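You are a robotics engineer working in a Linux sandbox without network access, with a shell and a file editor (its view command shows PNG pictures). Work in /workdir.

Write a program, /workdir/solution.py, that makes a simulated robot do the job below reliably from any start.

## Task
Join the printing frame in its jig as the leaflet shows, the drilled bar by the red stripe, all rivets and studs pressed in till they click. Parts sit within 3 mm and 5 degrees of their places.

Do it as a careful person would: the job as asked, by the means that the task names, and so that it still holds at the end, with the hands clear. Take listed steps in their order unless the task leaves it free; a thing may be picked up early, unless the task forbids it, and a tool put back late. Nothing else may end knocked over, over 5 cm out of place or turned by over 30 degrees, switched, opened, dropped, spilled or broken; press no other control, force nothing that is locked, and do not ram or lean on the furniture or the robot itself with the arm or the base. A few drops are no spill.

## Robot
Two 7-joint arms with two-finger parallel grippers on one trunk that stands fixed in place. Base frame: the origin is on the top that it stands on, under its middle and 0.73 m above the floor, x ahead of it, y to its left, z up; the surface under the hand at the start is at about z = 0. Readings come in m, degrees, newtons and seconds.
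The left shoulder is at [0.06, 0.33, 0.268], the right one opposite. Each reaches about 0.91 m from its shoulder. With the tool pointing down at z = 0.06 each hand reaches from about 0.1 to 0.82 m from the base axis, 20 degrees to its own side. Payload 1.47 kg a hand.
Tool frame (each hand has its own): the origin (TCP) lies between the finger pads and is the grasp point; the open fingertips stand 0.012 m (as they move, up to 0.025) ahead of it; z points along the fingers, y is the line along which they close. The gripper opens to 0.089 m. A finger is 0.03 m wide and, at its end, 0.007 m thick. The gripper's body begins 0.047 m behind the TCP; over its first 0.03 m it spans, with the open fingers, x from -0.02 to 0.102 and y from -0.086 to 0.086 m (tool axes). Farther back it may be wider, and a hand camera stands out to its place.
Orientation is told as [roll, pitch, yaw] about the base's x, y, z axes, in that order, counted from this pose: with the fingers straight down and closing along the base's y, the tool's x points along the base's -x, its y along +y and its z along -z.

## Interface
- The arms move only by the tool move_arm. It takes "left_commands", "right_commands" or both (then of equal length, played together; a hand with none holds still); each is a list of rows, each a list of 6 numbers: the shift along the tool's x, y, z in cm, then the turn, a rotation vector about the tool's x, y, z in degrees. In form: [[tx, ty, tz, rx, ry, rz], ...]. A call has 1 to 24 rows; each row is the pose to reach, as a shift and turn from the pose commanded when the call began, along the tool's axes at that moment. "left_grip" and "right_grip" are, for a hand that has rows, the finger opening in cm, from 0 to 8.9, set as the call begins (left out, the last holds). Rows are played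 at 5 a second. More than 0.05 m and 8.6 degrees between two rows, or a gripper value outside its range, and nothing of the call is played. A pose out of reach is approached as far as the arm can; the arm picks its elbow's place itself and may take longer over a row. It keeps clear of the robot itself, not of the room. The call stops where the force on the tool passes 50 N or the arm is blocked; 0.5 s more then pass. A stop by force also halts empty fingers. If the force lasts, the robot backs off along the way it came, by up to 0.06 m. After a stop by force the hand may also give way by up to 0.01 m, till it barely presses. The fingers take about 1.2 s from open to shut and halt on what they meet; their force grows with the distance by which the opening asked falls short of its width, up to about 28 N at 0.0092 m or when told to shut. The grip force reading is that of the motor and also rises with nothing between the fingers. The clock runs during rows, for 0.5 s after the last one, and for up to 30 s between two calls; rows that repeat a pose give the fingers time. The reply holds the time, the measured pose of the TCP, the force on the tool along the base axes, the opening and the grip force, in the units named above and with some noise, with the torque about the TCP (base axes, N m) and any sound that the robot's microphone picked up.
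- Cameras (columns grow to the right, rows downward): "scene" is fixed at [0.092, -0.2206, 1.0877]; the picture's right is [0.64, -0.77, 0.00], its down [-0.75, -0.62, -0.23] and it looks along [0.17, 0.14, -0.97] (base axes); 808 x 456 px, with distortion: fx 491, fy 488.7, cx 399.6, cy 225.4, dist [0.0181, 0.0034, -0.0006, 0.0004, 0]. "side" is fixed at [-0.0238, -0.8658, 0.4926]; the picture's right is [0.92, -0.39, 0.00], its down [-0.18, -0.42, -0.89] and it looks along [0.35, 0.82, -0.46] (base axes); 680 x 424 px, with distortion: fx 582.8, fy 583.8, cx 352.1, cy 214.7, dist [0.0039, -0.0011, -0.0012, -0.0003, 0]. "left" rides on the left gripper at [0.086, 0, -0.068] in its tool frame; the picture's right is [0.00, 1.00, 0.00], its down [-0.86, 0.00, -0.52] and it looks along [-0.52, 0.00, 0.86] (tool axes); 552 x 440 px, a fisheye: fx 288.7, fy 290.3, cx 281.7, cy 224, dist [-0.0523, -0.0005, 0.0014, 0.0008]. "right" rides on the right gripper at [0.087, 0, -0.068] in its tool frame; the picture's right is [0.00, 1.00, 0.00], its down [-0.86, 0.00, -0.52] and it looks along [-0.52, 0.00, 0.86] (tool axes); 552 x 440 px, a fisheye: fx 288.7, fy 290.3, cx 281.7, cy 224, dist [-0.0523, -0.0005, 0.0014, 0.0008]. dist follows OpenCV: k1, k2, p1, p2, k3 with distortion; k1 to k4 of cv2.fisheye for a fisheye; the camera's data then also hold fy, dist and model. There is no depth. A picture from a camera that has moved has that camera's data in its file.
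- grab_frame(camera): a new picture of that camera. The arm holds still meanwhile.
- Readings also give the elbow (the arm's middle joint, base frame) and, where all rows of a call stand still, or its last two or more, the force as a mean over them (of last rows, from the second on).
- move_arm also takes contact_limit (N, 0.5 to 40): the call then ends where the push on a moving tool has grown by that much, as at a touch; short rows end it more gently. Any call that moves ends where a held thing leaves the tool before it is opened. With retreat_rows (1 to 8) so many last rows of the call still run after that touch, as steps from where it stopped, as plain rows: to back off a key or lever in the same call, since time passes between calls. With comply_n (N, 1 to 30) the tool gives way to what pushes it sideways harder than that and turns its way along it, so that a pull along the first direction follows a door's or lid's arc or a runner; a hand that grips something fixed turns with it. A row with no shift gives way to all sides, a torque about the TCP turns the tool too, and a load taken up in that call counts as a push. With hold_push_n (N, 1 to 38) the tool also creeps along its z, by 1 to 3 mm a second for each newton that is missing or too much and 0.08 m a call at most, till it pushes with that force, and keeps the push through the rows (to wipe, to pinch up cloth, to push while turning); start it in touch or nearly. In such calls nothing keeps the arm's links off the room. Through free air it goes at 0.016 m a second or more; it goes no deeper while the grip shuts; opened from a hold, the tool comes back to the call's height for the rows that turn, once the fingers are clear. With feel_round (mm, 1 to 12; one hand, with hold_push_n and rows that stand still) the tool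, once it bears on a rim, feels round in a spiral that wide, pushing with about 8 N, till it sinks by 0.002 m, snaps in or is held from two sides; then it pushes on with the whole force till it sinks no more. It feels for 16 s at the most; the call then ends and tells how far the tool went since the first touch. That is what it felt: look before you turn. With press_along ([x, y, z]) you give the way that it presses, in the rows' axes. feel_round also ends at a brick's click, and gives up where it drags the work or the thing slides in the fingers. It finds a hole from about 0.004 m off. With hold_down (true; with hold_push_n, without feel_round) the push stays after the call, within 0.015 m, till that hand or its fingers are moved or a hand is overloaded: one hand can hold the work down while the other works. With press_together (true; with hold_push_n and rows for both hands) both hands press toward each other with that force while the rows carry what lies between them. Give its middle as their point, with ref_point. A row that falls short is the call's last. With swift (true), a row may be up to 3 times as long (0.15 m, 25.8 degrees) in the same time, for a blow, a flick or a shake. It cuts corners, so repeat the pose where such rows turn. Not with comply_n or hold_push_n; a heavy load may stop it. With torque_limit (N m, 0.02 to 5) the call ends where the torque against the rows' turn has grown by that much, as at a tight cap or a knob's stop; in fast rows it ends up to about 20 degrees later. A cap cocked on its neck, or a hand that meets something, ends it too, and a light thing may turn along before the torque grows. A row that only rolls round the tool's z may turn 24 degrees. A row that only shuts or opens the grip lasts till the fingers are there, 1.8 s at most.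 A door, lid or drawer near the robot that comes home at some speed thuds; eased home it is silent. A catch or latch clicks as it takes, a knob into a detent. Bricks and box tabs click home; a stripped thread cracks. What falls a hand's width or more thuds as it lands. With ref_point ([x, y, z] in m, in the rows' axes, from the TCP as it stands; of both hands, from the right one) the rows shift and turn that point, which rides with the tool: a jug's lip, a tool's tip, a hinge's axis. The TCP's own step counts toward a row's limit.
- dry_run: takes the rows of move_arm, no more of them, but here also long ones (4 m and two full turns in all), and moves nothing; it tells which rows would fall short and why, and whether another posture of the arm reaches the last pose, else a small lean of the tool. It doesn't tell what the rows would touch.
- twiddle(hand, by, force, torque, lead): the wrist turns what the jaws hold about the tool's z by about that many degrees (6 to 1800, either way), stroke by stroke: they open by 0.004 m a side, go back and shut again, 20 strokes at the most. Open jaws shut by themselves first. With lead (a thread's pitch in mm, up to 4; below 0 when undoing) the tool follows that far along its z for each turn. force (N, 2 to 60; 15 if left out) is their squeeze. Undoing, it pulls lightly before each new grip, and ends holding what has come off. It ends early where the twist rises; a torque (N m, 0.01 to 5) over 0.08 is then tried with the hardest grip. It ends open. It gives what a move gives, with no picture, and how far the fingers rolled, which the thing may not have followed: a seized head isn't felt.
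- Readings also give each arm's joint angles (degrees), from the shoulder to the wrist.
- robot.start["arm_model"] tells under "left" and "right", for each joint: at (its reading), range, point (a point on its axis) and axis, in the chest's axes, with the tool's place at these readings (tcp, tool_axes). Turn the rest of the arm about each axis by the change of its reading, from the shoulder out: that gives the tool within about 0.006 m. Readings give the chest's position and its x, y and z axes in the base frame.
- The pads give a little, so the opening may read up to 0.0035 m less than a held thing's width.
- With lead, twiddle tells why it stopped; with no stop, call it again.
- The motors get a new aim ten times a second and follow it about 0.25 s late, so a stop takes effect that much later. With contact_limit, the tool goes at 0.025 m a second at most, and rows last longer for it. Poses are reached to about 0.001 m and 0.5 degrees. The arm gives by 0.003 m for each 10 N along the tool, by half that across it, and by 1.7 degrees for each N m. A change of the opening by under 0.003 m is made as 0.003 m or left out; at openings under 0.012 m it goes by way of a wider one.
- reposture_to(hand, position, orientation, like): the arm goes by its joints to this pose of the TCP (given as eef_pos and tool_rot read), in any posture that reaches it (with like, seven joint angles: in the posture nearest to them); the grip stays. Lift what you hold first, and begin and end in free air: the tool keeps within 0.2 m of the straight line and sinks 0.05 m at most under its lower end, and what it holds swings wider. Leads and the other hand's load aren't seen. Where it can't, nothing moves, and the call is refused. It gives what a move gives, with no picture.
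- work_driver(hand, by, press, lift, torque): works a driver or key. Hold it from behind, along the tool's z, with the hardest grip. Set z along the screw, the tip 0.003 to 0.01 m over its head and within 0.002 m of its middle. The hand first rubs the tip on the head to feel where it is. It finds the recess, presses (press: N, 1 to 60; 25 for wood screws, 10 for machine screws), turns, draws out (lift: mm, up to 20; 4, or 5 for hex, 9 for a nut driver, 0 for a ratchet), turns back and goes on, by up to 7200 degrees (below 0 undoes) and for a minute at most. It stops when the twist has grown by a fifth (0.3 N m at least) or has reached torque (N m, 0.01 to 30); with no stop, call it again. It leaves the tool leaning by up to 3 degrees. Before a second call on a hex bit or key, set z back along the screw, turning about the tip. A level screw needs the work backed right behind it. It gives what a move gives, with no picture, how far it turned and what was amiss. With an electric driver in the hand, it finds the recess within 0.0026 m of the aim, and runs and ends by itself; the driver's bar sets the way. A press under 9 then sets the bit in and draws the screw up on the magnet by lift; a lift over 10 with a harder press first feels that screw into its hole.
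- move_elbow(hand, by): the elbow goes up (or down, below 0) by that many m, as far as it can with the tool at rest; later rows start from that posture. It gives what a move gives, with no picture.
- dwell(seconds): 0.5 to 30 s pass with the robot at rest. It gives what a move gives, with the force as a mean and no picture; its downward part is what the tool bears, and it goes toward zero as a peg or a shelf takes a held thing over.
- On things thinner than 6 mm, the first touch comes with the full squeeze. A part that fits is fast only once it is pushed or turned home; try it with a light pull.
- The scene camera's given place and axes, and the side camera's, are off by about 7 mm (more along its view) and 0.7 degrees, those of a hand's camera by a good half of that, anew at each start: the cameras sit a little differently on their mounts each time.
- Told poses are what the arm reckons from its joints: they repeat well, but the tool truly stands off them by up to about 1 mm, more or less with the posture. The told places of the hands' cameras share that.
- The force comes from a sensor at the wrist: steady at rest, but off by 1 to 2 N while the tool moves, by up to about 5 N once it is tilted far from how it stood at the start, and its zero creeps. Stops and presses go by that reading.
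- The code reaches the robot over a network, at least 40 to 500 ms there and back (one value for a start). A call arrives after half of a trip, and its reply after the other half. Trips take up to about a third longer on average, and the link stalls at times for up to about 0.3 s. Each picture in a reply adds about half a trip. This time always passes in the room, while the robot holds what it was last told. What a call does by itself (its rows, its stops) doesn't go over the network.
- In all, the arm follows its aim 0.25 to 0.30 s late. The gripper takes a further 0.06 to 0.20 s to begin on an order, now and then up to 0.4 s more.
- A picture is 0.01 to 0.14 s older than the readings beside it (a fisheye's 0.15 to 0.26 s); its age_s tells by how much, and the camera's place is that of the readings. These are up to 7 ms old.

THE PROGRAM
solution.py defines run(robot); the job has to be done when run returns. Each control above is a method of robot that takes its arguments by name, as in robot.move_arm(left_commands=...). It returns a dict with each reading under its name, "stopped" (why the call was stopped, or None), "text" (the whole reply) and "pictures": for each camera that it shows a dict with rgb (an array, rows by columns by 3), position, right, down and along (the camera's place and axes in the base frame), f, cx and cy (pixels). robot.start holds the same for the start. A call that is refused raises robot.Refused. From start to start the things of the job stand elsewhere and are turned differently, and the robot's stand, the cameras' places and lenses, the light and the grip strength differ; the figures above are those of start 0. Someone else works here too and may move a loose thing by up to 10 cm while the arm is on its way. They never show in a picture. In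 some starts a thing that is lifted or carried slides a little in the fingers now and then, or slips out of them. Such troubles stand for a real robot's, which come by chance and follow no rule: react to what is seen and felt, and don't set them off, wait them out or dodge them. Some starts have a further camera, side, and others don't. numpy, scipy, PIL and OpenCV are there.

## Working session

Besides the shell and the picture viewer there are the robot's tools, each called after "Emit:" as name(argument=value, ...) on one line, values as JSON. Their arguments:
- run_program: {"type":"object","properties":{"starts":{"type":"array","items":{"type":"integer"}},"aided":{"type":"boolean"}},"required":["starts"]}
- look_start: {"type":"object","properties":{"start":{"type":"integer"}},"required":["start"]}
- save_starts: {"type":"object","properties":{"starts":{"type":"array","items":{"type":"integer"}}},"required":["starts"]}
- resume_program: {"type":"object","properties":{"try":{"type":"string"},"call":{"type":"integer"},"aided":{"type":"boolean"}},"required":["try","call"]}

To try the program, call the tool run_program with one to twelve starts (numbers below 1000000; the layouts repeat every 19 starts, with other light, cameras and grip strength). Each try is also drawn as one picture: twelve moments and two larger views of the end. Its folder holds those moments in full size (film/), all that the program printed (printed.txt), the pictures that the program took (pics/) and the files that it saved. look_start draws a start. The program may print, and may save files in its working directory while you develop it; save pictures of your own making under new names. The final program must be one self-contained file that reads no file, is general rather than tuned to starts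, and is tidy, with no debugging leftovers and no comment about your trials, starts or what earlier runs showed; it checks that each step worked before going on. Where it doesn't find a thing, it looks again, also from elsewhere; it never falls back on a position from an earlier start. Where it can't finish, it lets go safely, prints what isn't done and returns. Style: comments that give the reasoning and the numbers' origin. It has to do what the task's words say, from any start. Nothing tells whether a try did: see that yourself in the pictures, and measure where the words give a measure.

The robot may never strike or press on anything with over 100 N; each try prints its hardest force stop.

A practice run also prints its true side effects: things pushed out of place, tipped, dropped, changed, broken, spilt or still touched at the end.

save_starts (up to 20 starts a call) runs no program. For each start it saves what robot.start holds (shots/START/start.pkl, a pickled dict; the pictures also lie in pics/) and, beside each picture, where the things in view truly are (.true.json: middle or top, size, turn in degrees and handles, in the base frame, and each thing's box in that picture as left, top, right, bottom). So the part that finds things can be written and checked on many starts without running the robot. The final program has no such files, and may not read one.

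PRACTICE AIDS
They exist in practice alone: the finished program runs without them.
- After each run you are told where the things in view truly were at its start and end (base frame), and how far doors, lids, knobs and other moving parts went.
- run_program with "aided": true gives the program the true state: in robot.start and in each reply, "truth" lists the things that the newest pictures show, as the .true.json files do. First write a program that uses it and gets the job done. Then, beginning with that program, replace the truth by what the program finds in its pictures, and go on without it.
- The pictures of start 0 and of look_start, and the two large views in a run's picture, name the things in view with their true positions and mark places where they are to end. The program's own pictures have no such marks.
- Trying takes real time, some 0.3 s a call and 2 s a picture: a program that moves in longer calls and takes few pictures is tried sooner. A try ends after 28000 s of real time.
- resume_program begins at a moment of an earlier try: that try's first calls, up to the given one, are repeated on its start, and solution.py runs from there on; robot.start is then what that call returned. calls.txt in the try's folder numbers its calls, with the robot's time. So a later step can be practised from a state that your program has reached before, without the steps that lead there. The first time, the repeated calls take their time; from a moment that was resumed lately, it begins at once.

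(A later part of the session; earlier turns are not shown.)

```bash
cd /workdir; cat src/a_geom.py src/b_shapes.py src/bb_parts.py src/c_kin.py; cat dev/base.py dev/rec.py dev/mk.sh dev/sum.sh dev/ed.py
```

```text
import collections
import contextlib
import functools
import itertools
import re

import cv2
import numpy as np
from scipy.spatial import ConvexHull
from scipy.spatial.transform import Rotation

MM = 0.001
X, Y, Z = np.eye(3)
DOWN = np.diag([-1.0, 1.0, -1.0])  # tool axes at roll = pitch = yaw = 0


# ---------------------------------------------------------------------------
# Poses: 4 x 4 matrices in the base frame, in metres and degrees
# ---------------------------------------------------------------------------

def unit(v):
    return v / np.linalg.norm(v, axis=-1, keepdims=True)


def rot(axis, degrees):
    return Rotation.from_rotvec(unit(np.asarray(axis, float)) * np.radians(degrees)).as_matrix()


def pose(position=(0, 0, 0), axes=np.eye(3)):
    T = np.eye(4)
    T[:3, :3], T[:3, 3] = axes, position
    return T


def inv(T):
    return pose(-T[:3, :3].T @ T[:3, 3], T[:3, :3].T)


def apply(T, points):
    return np.asarray(points, float) @ T[:3, :3].T + T[:3, 3]


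def nudge(twist):
    """The pose for a shift (m) and a rotation vector (rad)."""
    return pose(twist[:3], Rotation.from_rotvec(twist[3:]).as_matrix())


def shifted(T, by):
    return pose(T[:3, 3] + by, T[:3, :3])


def between(A, B, share):
    turn = Rotation.from_matrix(A[:3, :3].T @ B[:3, :3]).as_rotvec()
    return pose(A[:3, 3] + share * (B[:3, 3] - A[:3, 3]),
                A[:3, :3] @ Rotation.from_rotvec(share * turn).as_matrix())


def apart(A, B):
    """Distance and angle between two poses."""
    return (np.linalg.norm(A[:3, 3] - B[:3, 3]),
            np.degrees(Rotation.from_matrix(A[:3, :3].T @ B[:3, :3]).magnitude()))


def angle(a, b):
    return np.degrees(np.arccos(np.clip(unit(a) @ unit(b), -1, 1)))


def axes_from(z, y):
    """Right-handed axes with this z, and with y as near to the given one as may be."""
    z = unit(np.asarray(z, float))
    x = unit(np.cross(y, z))
    return np.column_stack([x, np.cross(z, x), z])


def upright(x, y, z, yaw):
    return pose((x, y, z), rot(Z, yaw))


def looking_down(position, yaw, pitch=0.0):
    return pose(position, rot(Z, yaw) @ rot(Y, pitch) @ DOWN)


# ---------------------------------------------------------------------------
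# Shapes: every thing is a few convex solids
# ---------------------------------------------------------------------------

class Solid:
    """A convex body of one material. A marking (hole, stripe) takes up no room."""

    def __init__(self, corners_mm, material, marking=False):
        self.corners, self.material, self.marking = np.array(corners_mm, float) * MM, material, marking
        hull = ConvexHull(self.corners)
        _, first, face = np.unique(np.round(hull.equations, 6) + 0.0, axis=0,
                                   return_index=True, return_inverse=True)
        self.planes, face = hull.equations[first], face.ravel()
        # An edge: its two corners and the two faces that meet in it.
        self.edges = np.array([(*np.delete(triangle, k), face[i], face[other])
                               for i, triangle in enumerate(hull.simplices)
                               for k, other in enumerate(hull.neighbors[i]) if face[i] < face[other]])
        self.middle = self.corners.mean(0)
        self.radius = np.linalg.norm(self.corners - self.middle, axis=1).max()

    def entry(self, origin, rays):
        """How far each ray runs till it enters the solid; infinite where it misses."""
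        result = np.full(len(rays), np.inf)
        offset = self.middle - origin
        near = offset @ offset - (rays @ offset) ** 2 < self.radius ** 2
        if near.any():
            slope = rays[near] @ self.planes[:, :3].T
            t = -(self.planes[:, :3] @ origin + self.planes[:, 3]) / np.where(slope == 0, 1e-12, slope)
            enter, leave = np.where(slope < 0, t, 0).max(1), np.where(slope >= 0, t, np.inf).min(1)
            result[near] = np.where(enter < leave, enter, np.inf)
        return result

    def gap(self, points):
        """Distance from the solid, negative inside; beside its edges somewhat too small."""
        return (points @ self.planes[:, :3].T + self.planes[:, 3]).max(-1)


def box(xs, ys, zs, material, marking=False):
    return Solid(list(itertools.product(xs, ys, zs)), material, marking)


def turned(profile, material, at=(0, 0), marking=False):
    """A body of revolution about z from (z, radius) pairs."""
    around = np.radians(np.arange(0, 360, 15))
    return Solid([(at[0] + r * np.cos(a), at[1] + r * np.sin(a), z) for z, r in profile for a in around],
                 material, marking)


class Thing:
    """A shape at a pose."""

    def __init__(self, kind, solids, T):
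        self.kind, self.solids, self.T = kind, solids, T

    @property
    def position(self):
        return self.T[:3, 3]

    def at(self, T):
        return Thing(self.kind, self.solids, T)

    def corners(self):
        return apply(self.T, np.vstack([solid.corners for solid in self.solids if not solid.marking]))

    def gap(self, points):
        local = apply(inv(self.T), points)
        return np.min([solid.gap(local) for solid in self.solids if not solid.marking], axis=0)


def fingertip(opening):
    """How far the fingertips stand ahead of the TCP: they swing on links 55 mm long."""
    return np.sqrt(0.055 ** 2 - (opening / 2 - 0.009) ** 2) - 0.0299


def finger_shape(opening):
    """Pad, blade and rib of the fingers' ends, in the tool's frame, as the hand's camera shows them."""
    half, tip = opening / 2 / MM, fingertip(opening) / MM
    return [box((-wide, wide), (side * (half + inner), side * (half + outer)), (tip - 40, tip - short), "black")
            for wide, inner, outer, short in ((13.9, 0.1, 2, 2), (16.4, 2, 7, 3.2), (8.4, 7, 13.9, 12.3))
            for side in (-1, 1)]


def gripper_shape(opening, with_camera=True):
    """The gripper in the tool's frame, from the manual's figures and the pictures of it."""
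    half, tip = opening / 2 / MM, fingertip(opening) / MM
    solids = [Solid([(x, y, -47) for x in (-20, 20) for y in (-50, 50)]
                    + [(x, y, -77) for x in (-22, 22) for y in (-56, 56)]
                    + [(x, y, -150) for x in (-39, 39) for y in (-45, 45)], "gripper")]
    for side in (-1, 1):
        solids.append(box((-15, 15), (side * half, side * (half + 7)), (tip - 40, tip), "gripper"))
        solids.append(Solid([(x, side * (half + y), tip - z) for x in (-8, 8)
                             for y, z in ((7, 12), (14, 12), (7, 40), (14, 40))], "gripper"))
        solids.append(Solid([(x, side * (half + y), tip - z) for x in (-16, 16)
                             for y, z in ((0, 40), (17, 39), (34, 56), (36, 66))]
                            + [(x, side * y, -70) for x in (-16, 16) for y in (10, 60)], "gripper"))
    if with_camera:
        solids.append(box((68, 110), (-18, 18), (-98, -50), "gripper"))
        solids.append(Solid([(x, y, z) for y in (-8, 8)
                             for x, z in ((30, -150), (30, -125), (80, -80), (100, -95))], "gripper"))
    return solids


# Sizes in mm, measured in calibrated pictures and by touch.
# The jig: its x runs along the long bars, and the red stripe lies toward +y. Eight yellow stops
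# with a lead-in stand 1.3 mm clear of the frame, which is 260 x 210 mm.
PLATE = 12
TIMBER = 9  # the board on which the bars are laid out


def jig_shape():
    solids = [box((-149.7, 149.7), (-124.8, 124.8), (0, PLATE), "plate"),
              box((-70.2, 70.2), (111, 121.3), (PLATE, PLATE + 0.3), "red", True)]
    section = [(1.3, PLATE), (10.9, PLATE), (10.9, 30), (3.7, 30), (1.3, 26.3)]
    for i, j in itertools.product((-1, 1), repeat=2):
        solids.append(Solid([(i * x, j * (105 + y), z) for x in (93.5, 128.9) for y, z in section], "yellow"))
        solids.append(Solid([(i * (130 + x), j * y, z) for y in (68.6, 103.8) for x, z in section], "yellow"))
    return solids


def hole(x, y, z, radius=4):
    return turned([(z - 0.05, radius), (z + 0.05, radius)], "hole", (x, y), True)


def bar_shape(half, tongue_side, bore, drilled=()):
    """A bar as it lies in the frame: 26 mm wide, 24 mm high, with a half lap at each end."""
    solids = [box((26.6 - half, half - 26.6), (-13, 13), (-12, 12), "wood")]
    for end in (-1, 1):
        faces = (tongue_side * 0.1, tongue_side * 12)
        solids.append(box((end * (half - 26.6), end * half), (-13, 13), faces, "wood"))
        solids += [hole(end * (half - 13), 0, z, bore / 2) for z in faces]
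    return solids + [hole(x, 0, z) for x in drilled for z in (-12, 12)]


def pin_shape(material, head, length):
    """A rivet or stud: its origin lies under the head, and its shank points along -z."""
    return [turned(head, material), turned([(0, 3.8), (2.3 - length, 3.8), (-length, 2.45)], material)]


def pin_size(pin):
    """The width of a pin's head and the length of its shank."""
    return 2 * pin.solids[0].corners[:, 0].max(), -pin.solids[1].corners[:, 2].min()


def half_length(bar):
    return np.abs(bar.solids[1].corners[:, 0]).max()


JIG = jig_shape()
BARS = {"drilled bar": bar_shape(130, -1, 8, (-50, 50)),
        "plain bar": bar_shape(130, -1, 8),
        "short bar": bar_shape(105, 1, 9)}
BOARD_HOLES = [(x, y, 33) for x in (-30, 30) for y in (-65, 0, 65)]
RIVET_BOARD = [box((-70, 70), (-110, 110), (0, 9), "timber"), box((-50, 50), (-90, 90), (9, 33), "wood"),
               *(hole(*at) for at in BOARD_HOLES)]
PINS = {"rivet": pin_shape("black", [(0, 7.85), (8.7, 7.85), (9.7, 7.25)], 21),
        "stud": pin_shape("red", [(0, 9.9), (11.3, 9.9), (19.6, 5.9)], 14)}
HEAD_MIDDLE = 5 * MM
# The leaflet stands like an easel; its origin is the middle of its foot, and it leans toward +y.
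LEAFLET = [Solid([(x, y, z) for x in (-210, 210) for y, z in ((0, 0), (138, 265), (192, 0))], "paper")]


# ---------------------------------------------------------------------------
# The arms: kinematics and the room that they take up
# ---------------------------------------------------------------------------

# Links as robot.start["arm_model"] gives them with all joints at zero. The joints then turn
# about z, y, z, y, z, y, z; the left arm counts the turns about z the other way.
UPPER_ARM = np.array([0.0525, 0, 0.293])
FOREARM = np.array([-0.0775, 0, 0.3425])
WRIST_TO_TCP = np.array([-0.076, 0, 0.2468])
FLANGE_TO_TOOL = np.diag([-1.0, -1.0, 1.0])

# Balls that cover the right arm's links, as the fixed cameras show them: (joint whose frame
# carries the ball, x, y, z, radius). The left arm is its mirror image.
LINK_BALLS = np.array(
    [(1, 0, y, 0, 0.07) for y in (-0.05, 0.05)]
    + [(2, 0, 0, z, 0.065) for z in (0.1, 0.17, 0.24)]
    + [(3, 0, y, 0, 0.064) for y in (-0.07, -0.03, 0.02)]
    + [(3, -0.06, -0.04, 0.05, 0.065), (3, -0.0775, 0, 0.1, 0.06), (3, -0.0775, 0, 0.16, 0.055)]
    + [(4, 0, -0.045, -0.13, 0.04), (4, 0, -0.085, -0.07, 0.04), (4, 0, -0.085, 0, 0.045)]
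    + [(4, 0, y, 0, 0.048) for y in (-0.04, 0.01)]
    + [(5, -0.076, 0, z, 0.048) for z in (-0.035, 0.01, 0.06)]
    + [(6, 0, 0, 0.11, 0.043)])


def turns(axis, radians):
    """A stack of rotations about y (axis 1) or z (axis 2)."""
    i, j = (2, 0) if axis == 1 else (0, 1)
    R = np.zeros(np.shape(radians) + (3, 3))
    R[..., axis, axis] = 1
    R[..., i, i] = R[..., j, j] = np.cos(radians)
    R[..., j, i] = np.sin(radians)
    R[..., i, j] = -np.sin(radians)
    return R


class Linkage:
    """One arm's joints. Postures are rows of seven angles in degrees, as the robot reads them."""

    def __init__(self, start, hand):
        model = start["arm_model"][hand]
        self.shoulder = np.array(model["point"][0]) + start["chest position"]
        self.limits = np.array(model["range"])
        self.sign = np.array([-1, 1, -1, 1, -1, 1, -1]) if hand == "left" else np.ones(7)

    def frames(self, q):
        """Origin and axes of each joint's frame, for a stack of postures."""
        q = np.radians(np.atleast_2d(q) * self.sign)
        R, axes = np.eye(3), []
        for i in range(7):
            R = R @ turns(2 - i % 2, q[:, i])
            axes.append(R)
        shoulder = np.tile(self.shoulder, (len(q), 1))
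        elbow = shoulder + axes[2] @ UPPER_ARM
        wrist = elbow + axes[3] @ FOREARM
        origins = [shoulder] * 3 + [elbow, wrist, wrist, wrist + axes[5][:, :, 0] * WRIST_TO_TCP[0]]
        return np.stack(origins, 1), np.stack(axes, 1)

    def tools(self, q):
        origins, axes = self.frames(q)
        T = np.tile(np.eye(4), (len(origins), 1, 1))
        T[:, :3, 3] = origins[:, 5] + axes[:, 5] @ WRIST_TO_TCP
        T[:, :3, :3] = axes[:, 6] @ FLANGE_TO_TOOL
        return T

    def balls(self, q):
        origins, axes = self.frames(q)
        k = LINK_BALLS[:, 0].astype(int)
        mirrored = LINK_BALLS[:, 1:4] * [1, self.sign[0], 1]
        return origins[:, k] + np.einsum("nkij,kj->nki", axes[:, k], mirrored)

    def slack(self, q):
        """Degrees left to the nearest joint limit."""
        return np.minimum(q - self.limits[:, 0], self.limits[:, 1] - q).min(-1)

    def postures(self, T):
        """Postures that reach the tool pose T: the last joint is swept and the others follow."""
        q7 = np.radians(np.arange(-174, 175, 1.5))
        R6 = T[:3, :3] @ FLANGE_TO_TOOL @ turns(2, -q7)
        reach = T[:3, 3] - R6 @ WRIST_TO_TCP - self.shoulder
        a, b = np.linalg.norm(UPPER_ARM), np.linalg.norm(FOREARM)
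        bend = ((reach ** 2).sum(1) - a * a - b * b) / (2 * a * b)
        q4 = np.arccos(np.clip(bend, -1, 1)) + np.radians(angle(UPPER_ARM, FOREARM))
        R4 = turns(1, q4)
        # The elbow swings round the line from shoulder to wrist till the axes of the fifth
        # and the sixth joint are square to each other.
        line, local_line = unit(reach), unit(UPPER_ARM + R4 @ FOREARM)
        local_across = np.cross(Y, local_line)
        along, across = (R4[:, :, 2] * local_line).sum(1), (R4[:, :, 2] * local_across).sum(1)
        slant = (R6[:, :, 1] * line).sum(1)
        side = R6[:, :, 1] - slant[:, None] * line
        swing = -along * slant / (across * np.linalg.norm(side, axis=1) + 1e-12)
        possible = (np.abs(bend) < 0.97) & (np.abs(swing) <= 1)
        local = np.stack([local_line, local_across, np.cross(local_line, local_across)], 1)
        found = []
        for way in (1, -1):
            sine = way * np.sqrt(np.clip(1 - swing ** 2, 0, 1))
            n = swing[:, None] * unit(side) + sine[:, None] * np.cross(line, unit(side))
            R3 = np.stack([line, n, np.cross(line, n)], 2) @ local
            rest = np.swapaxes(R3 @ R4, 1, 2) @ R6
            q5, q6 = np.arctan2(-rest[:, 0, 1], rest[:, 1, 1]), np.arctan2(-rest[:, 2, 0], rest[:, 2, 2])
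            for lean in (1, -1):
                q1 = np.arctan2(lean * R3[:, 1, 2], lean * R3[:, 0, 2])
                q2 = lean * np.arccos(np.clip(R3[:, 2, 2], -1, 1))
                q3 = np.arctan2(lean * R3[:, 2, 1], -lean * R3[:, 2, 0])
                found.append(np.column_stack([q1, q2, q3, q4, q5, q6, q7])[possible])
        q = np.degrees(np.vstack(found)) * self.sign
        return q[self.slack(q) > 0]

    def follow(self, q, T):
        """The posture at T that the least joint motion leads to from q, as in a row of move_arm."""
        q = np.array(q, float)
        for _ in range(30):
            origins, axes = (part[0] for part in self.frames(q))
            tcp = origins[5] + axes[5] @ WRIST_TO_TCP
            turn = Rotation.from_matrix(T[:3, :3] @ (axes[6] @ FLANGE_TO_TOOL).T).as_rotvec()
            error = np.r_[T[:3, 3] - tcp, 0.3 * turn]
            if np.linalg.norm(error) < 0.1 * MM:
                return q
            spin = np.array([axes[i][:, 2 - i % 2] for i in range(7)])
            J = np.vstack([np.cross(spin, tcp - origins).T, 0.3 * spin.T])
            step = J.T @ np.linalg.solve(J @ J.T + 1e-4 * np.eye(6), error)
            q += np.degrees(step * min(1, 0.15 / np.abs(step).max())) * self.sign
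        return None
import sys,pickle,glob,json,os,time
_s=''.join(open(f).read() for f in sorted(glob.glob('/workdir/src/[a-y]*.py'))); open('/workdir/v/all_src.py','w').write(_s); exec(compile(_s,'/workdir/v/all_src.py','exec'))
np.set_printoptions(precision=4,suppress=True,linewidth=170)
def draw(view,things,k=2,crop=None,meas=True):
    im=np.clip(view.colour[:,:,::-1]*150,0,255).astype(np.uint8); im=cv2.resize(im,None,fx=k,fy=k,interpolation=cv2.INTER_CUBIC)
    for t in things:
        o=Outline(view,t,[u for u in things if u is not t]).measure(3)
        for p,h in zip(o.pixel,o.hits()):
            cv2.circle(im,tuple(np.round(((p+0.5)*k-0.5)*16).astype(int)),16,(0,255,0) if h>0.4 else (255,0,255),-1,cv2.LINE_AA,4)
    cs,_=cv2.findContours(cv2.resize(view.clear(),None,fx=k,fy=k).astype(np.uint8),cv2.RETR_LIST,cv2.CHAIN_APPROX_NONE); cv2.drawContours(im,cs,-1,(255,128,0),1)
    if crop is not None:
        P,s=crop; c=(view.project(np.array(P))+0.5)*k; im=cv2.getRectSubPix(im,(s,s),(float(c[0]),float(c[1])))
    return im
def mosaic(ims,n,name='/workdir/v/a.png'):
    ims=list(ims)
    while len(ims)%n: ims.append(ims[0]*0)
    cv2.imwrite(name,np.vstack([np.hstack(ims[i:i+n]) for i in range(0,len(ims),n)]))
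def dimfit(groups,fn,par,free,reaches=(8,6,4,3,3,3),cams=True):
    """groups: list of (thing, freedom, views, others); fits poses, camera mounts and shape parameters"""
    cl=list({id(v.camera):v.camera for g in groups for v in g[2]}.values()) if cams else []
    n=len(free)+6*len(groups)+6*len(cl)
    for reach in reaches:
        base=fn(**par); D=[[ (b.corners-a.corners)/0.01 for a,b in zip(base,fn(**{**par,k:par[k]+0.01}))] for k in free]
        H=np.zeros((n,n)); g=np.zeros(n); E=[]
        for gi,(t,fr,views,oth) in enumerate(groups):
            t.solids=base
            for v in views:
                o=Outline(v,t,oth).measure(reach)
                if not len(o.local): continue
                e,rate,w=o.errors(); J=np.zeros((len(e),n)); rl=rate@t.T[:3,:3]
                for si,s in enumerate(base):
                    m=o.solid==si
                    if not m.any(): continue
                    i0,i1=s.edges[o.edge[m],0],s.edges[o.edge[m],1]
                    f=(np.linalg.norm(o.local[m]-s.corners[i0],axis=1)/np.linalg.norm(s.corners[i1]-s.corners[i0],axis=1))[:,None]
                    for k in range(len(free)): J[m,k]=((D[k][si][i0]*(1-f)+D[k][si][i1]*f)*rl[m]).sum(1)
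                a=len(free)+6*gi; J[:,a:a+6]=np.hstack([rl,np.cross(o.local,rl)])*np.array(fr)
                if cams:
                    a=len(free)+6*len(groups)+6*[id(c) for c in cl].index(id(v.camera)); rc=rate@v.T[:3,:3]
                    J[:,a:a+6]=-np.hstack([rc,np.cross(apply(inv(v.T),w),rc)])
                W=o.weights(e,reach); H+=(J.T*W)@J; g+=(J.T*W)@e; E+=list(o.hits())
        H+=np.diag(np.r_[[0.3]*len(free),([4e4]*3+[100]*3)*(len(groups)+len(cl))]); x=np.linalg.solve(H,g)
        for k,name in enumerate(free): par[name]+=x[k]
        for gi,G in enumerate(groups): a=len(free)+6*gi; G[0].T=G[0].T@nudge(x[a:a+6])
        for ci,c in enumerate(cl): a=len(free)+6*len(groups)+6*ci; c.mount=c.mount@nudge(x[a:a+6])
    for G in groups: G[0].solids=fn(**par)
    print('hits %.2f'%np.mean(E),{k:round(float(v),2) for k,v in par.items()})
    return par
def tw(T): return np.r_[T[:3,3]*1000,Rotation.from_matrix(T[:3,:3]).as_rotvec(degrees=True)].round(2)
def load(run):
    D=pickle.load(open(glob.glob(f'/workdir/runs/{run}*/log.pkl')[0],'rb')); st=D['start']
    def tool(r,h): return pose(r[h+'_eef_pos'],Rotation.from_euler('xyz',r[h+'_tool_rot'],degrees=True).as_matrix()@DOWN)
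    C={h:Camera(st['pictures'][h],tool(st,h)) for h in ('left','right')}; V=[]
    for l in D['log']:
        h=l['cam']; p=dict(l['pic']); p['rgb']=cv2.imdecode(p['rgb'],1)
        if h not in C: V.append(p); continue
        v=View(C[h],p,tool(l['read'],h),l['read'][h+'_width']); v.hand=h; v.truth=l['truth']; v.read=l['read']; v.n=l['n']; V.append(v)
    return st,C,V
def loadcal(n,run='007'):
    st,C,V=load(f'{run}_start{n}'); M,JT=pickle.load(open('/workdir/v/mounts.pkl','rb'))[n]
    for h in C: C[h].mount=M[h]
    return st,[v for v in V if v.hand=='left'],[v for v in V if v.hand=='right'],JT
SH={**BARS,**PINS,'jig':JIG,'board':RIVET_BOARD,'leaflet':LEAFLET}
def loadrun(run,ck=None):
    """views with calibrated cameras and the things of a checkpoint"""
    d=glob.glob(f'/workdir/runs/{run}*')[0]; st,C,V=load(run)
    cks=sorted(glob.glob(d+'/ck_*.pkl'),key=lambda f:int(f.split('_')[-1][:-4]))
    K=pickle.load(open(cks[-1] if ck is None else f'{d}/ck_{ck}.pkl' if isinstance(ck,int) else ck,'rb'))
    for h in C: C[h].mount=K['arms'][h].get('told_mount',np.eye(4))@K['arms'][h]['mount']
    up=lambda t: None if t is None else BACK_OF_TABLE if t=='back' else Thing(t[0],SH[t[0]],t[1])
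    sc=Scene(); sc.jig,sc.board,sc.leaflet=up(K['jig']),up(K['board']),up(K['leaflet']); sc.loose=[up(t) for t in K['loose']]; sc.built={k:up(t) for k,t in K['built'].items()}
    return st,V,sc
def note(*a): print(*a)
class Fake:
    class Refused(Exception): pass
    def __init__(s,n): s.start=pickle.load(open(f'/workdir/shots/{n}/start.pkl','rb'))
def fakejob(n):
    job=Job(Fake(n)); sc=job.scene
    tr=json.load(open(glob.glob(f'/workdir/shots/{n}/**/*scene.true.json',recursive=True)[0]))['things']
    for f in glob.glob(f'/workdir/shots/{n}/**/*.true.json',recursive=True):
        tr+=[t for t in json.load(open(f))['things'] if not any(t['centre']==u['centre'] for u in tr)]
    job.truth=tr
    for t in tr:
        T=upright(*t['centre'][:2],0,t['yaw'])
        if 'jig' in t['name']: sc.jig=Thing('jig',JIG,T)
        if 'leaflet' in t['name']: sc.leaflet=Thing('leaflet',LEAFLET,T@pose((0,-0.096,0)))
        if 'rivet board' in t['name']: sc.board=Thing('board',RIVET_BOARD,T)
    for a in (job.left,job.right):
        T=looking_down((0.33,0.44*a.side,0.26),120*a.side); q=a.linkage.postures(T); a.q=q[a.strain(q).argmin()]; a.T=a.aim=T
    return job
def ckjob(run,ck):
    """a Job at a checkpoint, with both arms parked"""
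    st,V,sc=loadrun(run,ck); F=Fake.__new__(Fake); F.start=st; job=Job(F); vars(job.scene).update(vars(sc))
    for a in job.arms:
        T=looking_down((0.33,0.44*a.side,0.26),120*a.side); q=a.linkage.postures(T); a.q=q[a.strain(q).argmin()]; a.T=a.aim=T
    return job,V


import pickle as _pk, time as _tm
class Recorder:
    """Development only: logs calls and keeps the pictures."""
    def __init__(s, robot, quiet=False):
        s.r=robot; s.start=robot.start; s.Refused=robot.Refused; s.log=[]; s.n=0; s.last=robot.start; s.t0=_tm.time(); s.lines=[]; s.quiet=quiet
    def say(s,*a):
        s.lines.append(' '.join(str(x) for x in a))
        if not s.quiet: print(*a)
    def __getattr__(s, name):
        def f(**kw):
            try: r=getattr(s.r,name)(**kw)
            except s.Refused as e:
                s.say('  [refused %s: %s]'%(name,e)); raise
            s.n+=1
            if name=='grab_frame':
                c=kw['camera']; p=dict(r['pictures'][c]); p['rgb']=cv2.imencode('.png',p['rgb'])[1]
                s.log.append(dict(n=s.n,cam=c,pic=p,truth=r.get('truth'),read={k:v for k,v in s.last.items() if k not in('pictures','text','truth','arm_model')}))
                s.say('  [%d picture %d %s]'%(s.n,len(s.log)-1,c))
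            elif 'left_eef_pos' in r:
                s.last=r; h=kw.get('hand') or ('left' if 'left_commands' in kw else 'right')
                extra=[l.replace('the force on the tool changed by as much as was asked; the commanded pose now lies on the row\'s line, as far along as the tool got','touch') for l in r['text'].split('\n') if not re.match(r'(t:|left_|right_|chest|left joints|right joints)',l)]
                opt={k:(np.round(v,2).tolist()) for k,v in kw.items() if k not in('hand','position','orientation','left_commands','right_commands','like')}
                dq=' dq=%.0f'%np.abs(np.array(kw['like'])-r[h+'_joint angles']).max() if 'like' in kw else ''
                s.say('  [%d %s %s t=%.0f/%.0f p=%s r=%s F=%s w=%.1f/%.0f q=%s%s %s %s]'%(s.n,name[:4],h[0],r['t'],_tm.time()-s.t0,np.round(np.array(r[h+'_eef_pos'])*1000,1).tolist(),r[h+'_tool_rot'],r[h+'_ft_force'],r[h+'_width']*1000,r[h+'_finger_force'],np.round(r[h+'_joint angles']).astype(int).tolist(),dq,opt or '',' | '.join(extra)))
            return r
        return f
    def save(s):
        _pk.dump(dict(start=s.start,log=s.log),open('log.pkl','wb')); open('trace.txt','w').write('\n'.join(s.lines)+'\n')


def tw(T): return np.r_[T[:3,3]*1000,Rotation.from_matrix(T[:3,:3]).as_rotvec(degrees=True)].round(1).tolist()
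def note(*a): REC.say('  #',REC.n,*a)
_SH={**BARS,**PINS,'jig':JIG,'board':RIVET_BOARD,'leaflet':LEAFLET}
def checkpoint(job,tag):
    pk=lambda t: None if t is None else (t.kind,t.T) if t is not BACK_OF_TABLE else 'back'
    sc=job.scene
    st=dict(jig=pk(sc.jig),board=pk(sc.board),leaflet=pk(sc.leaflet),loose=[pk(t) for t in sc.loose],built={k:pk(t) for k,t in sc.built.items()},
        arms={a.name:dict(mount=a.camera.mount,grey=a.camera.grey,aim=a.aim,load=pk(a.load),tries=a.tries) for a in job.arms},
        job=dict(done=job.done,attempts=job.attempts-collections.Counter([tag]),leads=job.leads,bearings={k:[] for k in job.bearings},in_doubt=job.in_doubt,closed_up=job.closed_up,misses=job.misses,tried=job.tried),n=REC.n)
    _pk.dump(st,open('ck_%d.pkl'%REC.n,'wb')); note('=====',tag,job.attempts[tag],'t=%.0f'%REC.last['t'])
def restore(job,st):
    up=lambda t: None if t is None else BACK_OF_TABLE if t=='back' else Thing(t[0],_SH[t[0]],t[1])
    sc=job.scene; sc.jig,sc.board,sc.leaflet=up(st['jig']),up(st['board']),up(st['leaflet']); sc.loose=[up(t) for t in st['loose']]; sc.built={k:up(t) for k,t in st['built'].items()}
    for a in job.arms:
        d=st['arms'][a.name]; a.camera.mount,a.camera.grey,a.aim,a.load,a.tries=d.get('told_mount',np.eye(4))@d['mount'],d['grey'],d['aim'],up(d['load']),d.get('tries',0)
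    vars(job).update(st.get('job',{})); REC.n=st.get('n',0)
_run=run
def run(robot):
    global REC
    REC=Recorder(robot,True)
    try: go(REC)
    except Exception:
        import traceback; REC.say(traceback.format_exc()); raise
    finally: REC.save()
go=_run
_line=Arm.line
def line(self,T,*a,**k):
    r=_line(self,T,*a,**k); REC.lines[-1]+=' err=%s'%np.r_[(self.T[:3,3]-self.aim[:3,3])*1000,Rotation.from_matrix(self.T[:3,:3]@self.aim[:3,:3].T).as_rotvec(degrees=True)].round(1).tolist(); return r
Arm.line=line
# usage: mk.sh [extra dev file] [checkpoint path]
cd /workdir; cat src/[a-z]*.py dev/rec.py > solution.py
if [ -n "$2" ]; then python - "$2" >> solution.py <<'PY'
import sys,base64
print("import base64\nCK=_pk.loads(base64.b64decode(%r))"%base64.b64encode(open(sys.argv[1],'rb').read()).decode())
print("_init=Job.__init__\ndef _new(s,r):\n    r.start=dict(r.start,pictures={h:r.r.grab_frame(camera=h)['pictures'][h] for h in ('left','right')}); _init(s,r); restore(s,CK)\nJob.__init__=_new")
PY
fi
if [ -n "$1" ] && [ "$1" != "-" ]; then cat dev/$1.py >> solution.py; fi
python -m pyflakes solution.py 2>/dev/null | grep -v "imported but"; python -c "import ast;ast.parse(open('solution.py').read())"
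# usage: sum.sh run-prefix
for d in /workdir/runs/$1*; do echo "== $d"; grep "TROUBLE\|Traceback\|Error\|lay down\| drag \|refused\|heard: thud" $d/trace.txt | sed 's/.*heard: thud.*/  THUD/' | cut -c1-150; tail -1 $d/printed.txt; done
def sub(f,a,b):
    f=f if '/' in f else [g for g in __import__('glob').glob('/workdir/src/*.py') if g.split('/')[-1].startswith(f+'_')][0]
    s=open(f).read(); assert s.count(a)==1,(f,a,s.count(a)); open(f,'w').write(s.replace(a,b))
```

```bash
cd /workdir; cat src/d_vision.py
```

```text
# ---------------------------------------------------------------------------
# Pictures
# ---------------------------------------------------------------------------

def step(value, low, high):
    return np.clip((value - low) / (high - low), 0, 1)


def likeness(colour, material):
    """0 to 1: how much a colour looks like the material. The table's grey is (1, 1, 1)."""
    r, g, b = np.moveaxis(colour, -1, 0)
    light = (r + g + b) / 3
    green, blue = (g + 0.01) / (r + 0.01), (b + 0.01) / (r + 0.01)
    if material == "yellow":
        return step(blue, 0.62, 0.36) * step(green, 0.66, 0.76)
    if material == "red":
        return step(green, 0.68, 0.46)
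    if material == "plate":
        return step(blue, 1.06, 1.17)
    if material == "black":
        # Dark and colourless; in deep shade it takes on the tint of what is near.
        grey = np.maximum(step(blue, 0.74, 0.95), 0.6 * step(light, 0.16, 0.08))
        return step(light, 0.72, 0.45) * grey * (1 - step(blue, 1.12, 1.22) * step(light, 0.3, 0.5))
    if material == "hole":
        return step(light, 0.62, 0.32)
    timber = step(blue, 0.9, 0.76) * step(green, 0.5, 0.62)
    return timber * step(light, 0.3, 0.95) * step(blue, 0.3, 0.42) if material == "wood" else timber


def table_grey(rgb):
    """The table's colour in a wide picture, where it is the commonest nearly grey one."""
    pixels = rgb.reshape(-1, 3)[::5].astype(float)
    light = pixels.mean(1)
    tint = pixels / np.maximum(light, 1)[:, None]
    lit = (light > 90) & (light < 200)
    grey = np.median(tint[lit & (np.abs(tint - 1).max(1) < 0.16)], axis=0)
    for _ in range(4):
        alike = lit & (np.abs(tint - grey).max(1) < 0.04)
        grey = np.median(tint[alike], axis=0)
    return grey * np.median(light[alike])


class Camera:
    """What is learnt about a hand's camera: its colour cast, and its pose in the tool's frame.

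    The place that is told with a picture only serves as a first guess. After that the camera is
    taken to ride on the tool's own reading, which is what the moves are counted from.
    """

    def __init__(self, picture, tool):
        self.grey = table_grey(picture["rgb"]).astype(np.float32)
        axes = np.column_stack([picture["right"], picture["down"], picture["along"]])
        self.mount = inv(tool) @ pose(picture["position"], Rotation.from_matrix(axes).as_matrix())


class View:
    """A picture of a hand's fisheye camera, with the tool's pose and opening at that time."""

    def __init__(self, camera, picture, tool, opening):
        self.camera, self.tool, self.opening = camera, tool, opening
        self.slip = np.eye(4)  # the arm's own error in this posture, where it has been found
        self.focal = np.array([picture["f"], picture["fy"]])
        self.centre = np.array([picture["cx"], picture["cy"]])
        self.lens = np.r_[picture["dist"][::-1], 1]
        rgb = np.asarray(picture["rgb"], np.float32)
        self.colour = cv2.GaussianBlur(rgb, (0, 0), 0.8) / camera.grey
        self.held = []  # what the fingers held
        self.maps, self.masked_for = {}, None

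    @property
    def T(self):
        return self.tool @ self.camera.mount @ self.slip

    def project(self, points):
        local = apply(inv(self.T), points)
        radius = np.hypot(local[..., 0], local[..., 1]) + 1e-12
        off_axis = np.arctan2(radius, local[..., 2])
        scale = off_axis * np.polyval(self.lens, off_axis ** 2) / radius
        return self.centre + self.focal * local[..., :2] * scale[..., None]

    def rays(self, pixels):
        flat = (np.asarray(pixels, float) - self.centre) / self.focal
        radius = np.linalg.norm(flat, axis=-1) + 1e-12
        off_axis = radius
        for _ in range(6):
            off_axis = radius / np.polyval(self.lens, np.minimum(off_axis, 1.5) ** 2)
        local = np.concatenate([flat * (np.sin(off_axis) / radius)[..., None], np.cos(off_axis)[..., None]], -1)
        return local @ self.T[:3, :3].T

    def sample(self, image, pixels):
        """The image at these pixels, interpolated."""
        count = pixels[..., 0].size
        grid = np.zeros((count // 1024 + 1, 1024, 2), np.float32)
        grid.reshape(-1, 2)[:count] = pixels.reshape(-1, 2)
        values = cv2.remap(image, grid, None, cv2.INTER_LINEAR)
        return values.reshape((-1,) + image.shape[2:])[:count].reshape(pixels.shape[:-1] + image.shape[2:])

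    def map(self, material):
        if material not in self.maps:
            self.maps[material] = likeness(self.colour, material).astype(np.float32)
        return self.maps[material]

    def clear(self):
        """1 where the picture shows the room, 0 on the gripper and outside the lens's circle."""
        if self.masked_for is not self.camera.mount:
            self.masked_for = self.camera.mount
            height, width = self.colour.shape[:2]
            pixels = np.mgrid[:width:2, :height:2].T + 0.5
            gripper = Thing("gripper", gripper_shape(self.opening, with_camera=False), self.tool)
            free = np.isinf(self.cast(pixels.reshape(-1, 2), [gripper])[0]).reshape(pixels.shape[:2])
            free &= np.linalg.norm(pixels - self.centre, axis=2) < 280
            mask = cv2.resize(free.astype(np.uint8), (width, height), interpolation=cv2.INTER_NEAREST)
            mask[[0, -1]] = mask[:, [0, -1]] = 0
            self.maps["clear"] = cv2.erode(mask, np.ones((5, 5), np.uint8)).astype(np.float32)
        return self.maps["clear"]

    def sees(self, points):
        return self.sample(self.clear(), self.project(points)) > 0.5

    def cast(self, pixels, things):
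        """Distance and material of what the models put at each pixel."""
        rays = self.rays(pixels)
        depth, material = np.full(len(rays), np.inf), np.full(len(rays), "", object)
        for thing in things:
            origin, local = apply(inv(thing.T), self.T[:3, 3]), rays @ thing.T[:3, :3]
            for solid in thing.solids:
                t = solid.entry(origin, local)
                material[t < depth] = solid.material
                depth = np.minimum(depth, t)
        return depth, material


# ---------------------------------------------------------------------------
# Fitting shapes to pictures by their edges
# ---------------------------------------------------------------------------

class Outline:
    """Points on the edges of a thing that a view should show, and where it does show them."""

    SPACING = 3.0  # pixels

    def __init__(self, view, thing, others=(), masked=True):
        self.view, self.thing = view, thing
        eye = apply(inv(thing.T), view.T[:3, 3])
        parts = [self.points_of(k, solid, eye) for k, solid in enumerate(thing.solids)]
        self.local, along, inward, self.crease, self.lit, self.solid, self.edge = map(np.concatenate, zip(*parts))
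        world = apply(thing.T, self.local)
        self.pixel = view.project(world)
        tangent = unit(view.project(apply(thing.T, self.local + 1e-4 * along)) - self.pixel + 1e-12)
        self.normal = tangent[:, ::-1] * [1, -1]
        inner = view.project(apply(thing.T, self.local + 1e-4 * inward)) - self.pixel
        self.normal *= np.where((inner * self.normal).sum(1) > 0, -1, 1)[:, None]
        self.material = np.array([solid.material for solid in thing.solids], object)[self.solid]
        seam = np.zeros(len(world), bool)
        for k, solid in enumerate(thing.solids):
            seam |= (self.solid != k) & (self.material == solid.material) & (solid.gap(self.local) < 0.05 * MM)
        self.keep(~seam & (view.sees(world) | (not masked)))
        # An edge counts where nothing hides it and another material lies beyond it.
        things = [thing, *others, *view.held]
        distance = np.linalg.norm(apply(thing.T, self.local) - view.T[:3, 3], axis=1)
        front, _ = view.cast(self.pixel, things)
        _, inside = view.cast(self.pixel - 1.5 * self.normal, things)
        behind, outside = view.cast(self.pixel + 1.5 * self.normal, things)
        open_beyond = (outside != self.material) & (behind > distance - 4 * MM)
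        # The dim sides of wood can't be told from a wooden board behind them.
        lost = (self.material == "wood") & ~self.lit & (view.sample(view.map("timber"), self.pixel + 4 * self.normal) > 0.5)
        self.keep((front > distance - 1.5 * MM) & (inside == self.material) & (self.crease | open_beyond) & ~lost)

    def points_of(self, number, solid, eye):
        facing = solid.planes[:, :3] @ eye + solid.planes[:, 3] > 0
        first, second = facing[solid.edges[:, 2]], facing[solid.edges[:, 3]]
        # Wood has too little contrast in its outline alone. Its upper faces are lit best, so the
        # sharp edges between those and the sides show as well.
        normals = solid.planes[solid.edges[:, 2:], :3]
        rise = normals @ self.thing.T[2, :3]
        lit = ((rise > 0.75) & np.column_stack([first, second])).any(1) & (solid.material == "wood")
        crease = first & second & lit
        chosen = np.flatnonzero((first != second) | crease)
        a, b = solid.corners[solid.edges[chosen, 0]], solid.corners[solid.edges[chosen, 1]]
        length = np.linalg.norm(np.subtract(*self.view.project(apply(self.thing.T, [a, b]))), axis=1)
        count = np.clip(np.round(length / self.SPACING), 1, 60).astype(int)
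        index = np.repeat(np.arange(len(chosen)), count)
        share = (np.arange(len(index)) - np.repeat(np.cumsum(count) - count, count) + 0.5) / count[index]
        local = a[index] + share[:, None] * (b - a)[index]
        edge = chosen[index]
        lower_face = normals[edge, rise[edge].argmin(1)]
        inward = np.where(crease[edge, None], -lower_face, unit(solid.middle - local))
        return local, unit(b - a)[index], inward, crease[edge], lit[edge], np.full(len(edge), number), edge

    def keep(self, mask):
        for name in ("local", "crease", "lit", "solid", "edge", "pixel", "normal", "material"):
            setattr(self, name, getattr(self, name)[mask])

    def measure(self, reach):
        """Searches `reach` pixels to both sides for the real edges: their offset and how sure it is."""
        steps = np.arange(-reach - 3, reach + 3.1, 0.5)
        tangent = self.normal[:, ::-1] * [1, -1]
        line = self.pixel[:, None] + steps[:, None] * self.normal[:, None]
        colour = np.mean([self.view.sample(self.view.colour, line + side * tangent[:, None])
                          for side in (-1, 0, 1)], axis=0)
        change = colour[:, 4:-8] - colour[:, 8:-4]  # inside minus outside, a pixel to each side
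        slope = np.linalg.norm(change, axis=2)
        inside, outside = colour[:, 2:-10], colour[:, 10:-2]
        dimming = change.mean(2) / (colour[:, 6:-6].mean(2) + 0.15)
        strength = np.zeros_like(slope)
        for material in set(self.material):
            rows = self.material == material
            name = "timber" if material == "wood" else material
            strength[rows] = np.maximum(likeness(inside[rows], name) - likeness(outside[rows], name), 0)
        strength *= step(slope / (colour[:, 6:-6].mean(2) + 0.15), 0.03, 0.25)
        # Lit wood also ends where it gets darker, and black where it gets lighter or bluer.
        shaded = self.lit[:, None] * step(dimming, 0.02, 0.25) * likeness(inside, "timber")
        bluer = 0.5 * (likeness(outside, "plate") - likeness(inside, "plate"))
        lighter = ((self.material == "black")[:, None] * likeness(inside, "black")
                   * np.maximum(step(-dimming, 0.1, 0.5), bluer))
        strength = np.max([strength, shaded, lighter], axis=0)
        # The edge lies where the colour changes fastest; of several, the nearer is likelier.
        peak = (slope[:, 1:-1] >= slope[:, :-2]) & (slope[:, 1:-1] > slope[:, 2:])
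        places = steps[7:-7]
        best = (peak * np.sqrt(strength[:, 1:-1]) * np.exp(-(places / reach) ** 2)).argmax(1)
        rows = np.arange(len(best))
        before, here, after = (slope[rows, best + k] for k in range(3))
        self.offset = places[best] + np.clip(0.25 * (before - after) / (before - 2 * here + after - 1e-9), -0.25, 0.25)
        self.sure = peak[rows, best] * step(strength[rows, best + 1], 0.02, 0.4)
        self.found = self.pixel + self.offset[:, None] * self.normal
        return self

    def errors(self):
        """Offsets of the found edges as things stand now, and their change as a point moves."""
        world = apply(self.thing.T, self.local)
        pixel = self.view.project(world)
        rate = np.column_stack([((self.view.project(world + 1e-5 * axis) - pixel) * self.normal).sum(1) / 1e-5
                                for axis in (X, Y, Z)])
        return ((self.found - pixel) * self.normal).sum(1), rate, world

    def weights(self, error, reach):
        return self.sure / (1 + (error / max(0.6, 0.25 * reach)) ** 2) ** 2

    def hits(self):
        return self.sure * np.exp(-(self.offset / 1.3) ** 2)


# How far a thing may be off along and about x, y and z (m, rad) when its fit begins.
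HELD = 1e-6
FLAT = np.array([0.01, 0.01, HELD, HELD, HELD, 0.1])  # it can only have slid on what it lies on
FREE = np.array([0.01, 0.01, 0.01, 0.3, 0.3, 0.3])


def fit(thing, views, spread=FREE, reaches=(6, 4, 3, 3), others=(), axes=np.eye(3)):
    """The thing, moved along and about these axes till its edges match those in the views."""
    thing, total = thing.at(thing.T), np.zeros(6)
    for reach in reaches:
        outlines = [Outline(view, thing, others).measure(reach) for view in views]
        for _ in range(3):
            H, g = np.diag(1 / spread ** 2), -total / spread ** 2
            for outline in outlines:
                error, rate, world = outline.errors()
                J = np.hstack([rate @ axes, np.cross(world - thing.position, rate) @ axes])
                weighted = J.T * outline.weights(error, reach)
                H, g = H + weighted @ J, g + weighted @ error
            change = np.linalg.solve(H, g)
            total += change
            frame = pose(thing.position, axes)
            thing.T = frame @ nudge(change) @ inv(frame) @ thing.T
    return thing


def support(thing, views, others=(), where=None):
    """The share of the thing's visible edge points at which the views do show an edge."""
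    hits = []
    for view in views:
        outline = Outline(view, thing, others).measure(3)
        hits.append(outline.hits() if where is None else outline.hits()[where(outline)])
    hits = np.concatenate(hits)
    return hits.sum() / (len(hits) + 10)


def best_fit(guesses, views, spread, reaches, others, axes=np.eye(3), enough=0.7):
    """The best supported of the fits that begin at these guesses, and its support."""
    best, most = None, -1
    for guess in guesses:
        thing = fit(guess, views, spread, reaches, others, axes)
        share = support(thing, views, others)
        if share > most + 0.03:
            best, most = thing, share
        if most > enough:
            break
    return best, most


def calibrate(camera, views, jig):
    """Finds how the camera sits on the hand, and the jig's pose, from pictures of the jig.

    The fingers, which are in every picture, tell where the camera is; the jig, seen from several
    sides, tells how it is turned. Each picture may be off by the arm's own error.
    """
    spread = np.r_[[3 * MM] * 2, 5 * MM, [0.006] * 3, 10 * FLAT, np.tile([0.5 * MM] * 3 + [0.002] * 3, len(views))]
    total = np.zeros(len(spread))
    for reach in (16, 12, 8, 6, 4, 3, 3):
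        outlines = []
        for k, view in enumerate(views):
            fingers = Thing("fingers", finger_shape(view.opening), view.tool)
            tips = Outline(view, fingers, masked=False)
            tips.keep(tips.local[:, 2] > fingertip(view.opening) - 22 * MM)
            outlines += [(k, tips.measure(reach)), (k, Outline(view, jig).measure(reach))]
        for _ in range(3):
            H, g = np.diag(1 / spread ** 2), -total / spread ** 2
            for k, outline in outlines:
                view, on_jig = outline.view, outline.thing is jig
                slip, view.slip = view.slip, view.slip if on_jig else np.eye(4)
                error, rate, world = outline.errors()
                turned_rate = rate @ view.T[:3, :3]
                J = np.zeros((len(error), len(spread)))
                J[:, :6] = -np.hstack([turned_rate, np.cross(apply(inv(view.T), world), turned_rate)])
                view.slip = slip
                if on_jig:
                    rate = rate @ jig.T[:3, :3]
                    J[:, 6:12] = np.hstack([rate, np.cross(outline.local, rate)])
                    J[:, 12 + 6 * k:18 + 6 * k] = J[:, :6]
                weighted = J.T * outline.weights(error, reach)
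                H, g = H + weighted @ J, g + weighted @ error
            change = np.linalg.solve(H, g)
            total += change
            camera.mount = camera.mount @ nudge(change[:6])
            jig.T = jig.T @ nudge(change[6:12])
            for k, view in enumerate(views):
                view.slip = view.slip @ nudge(change[12 + 6 * k:18 + 6 * k])
```

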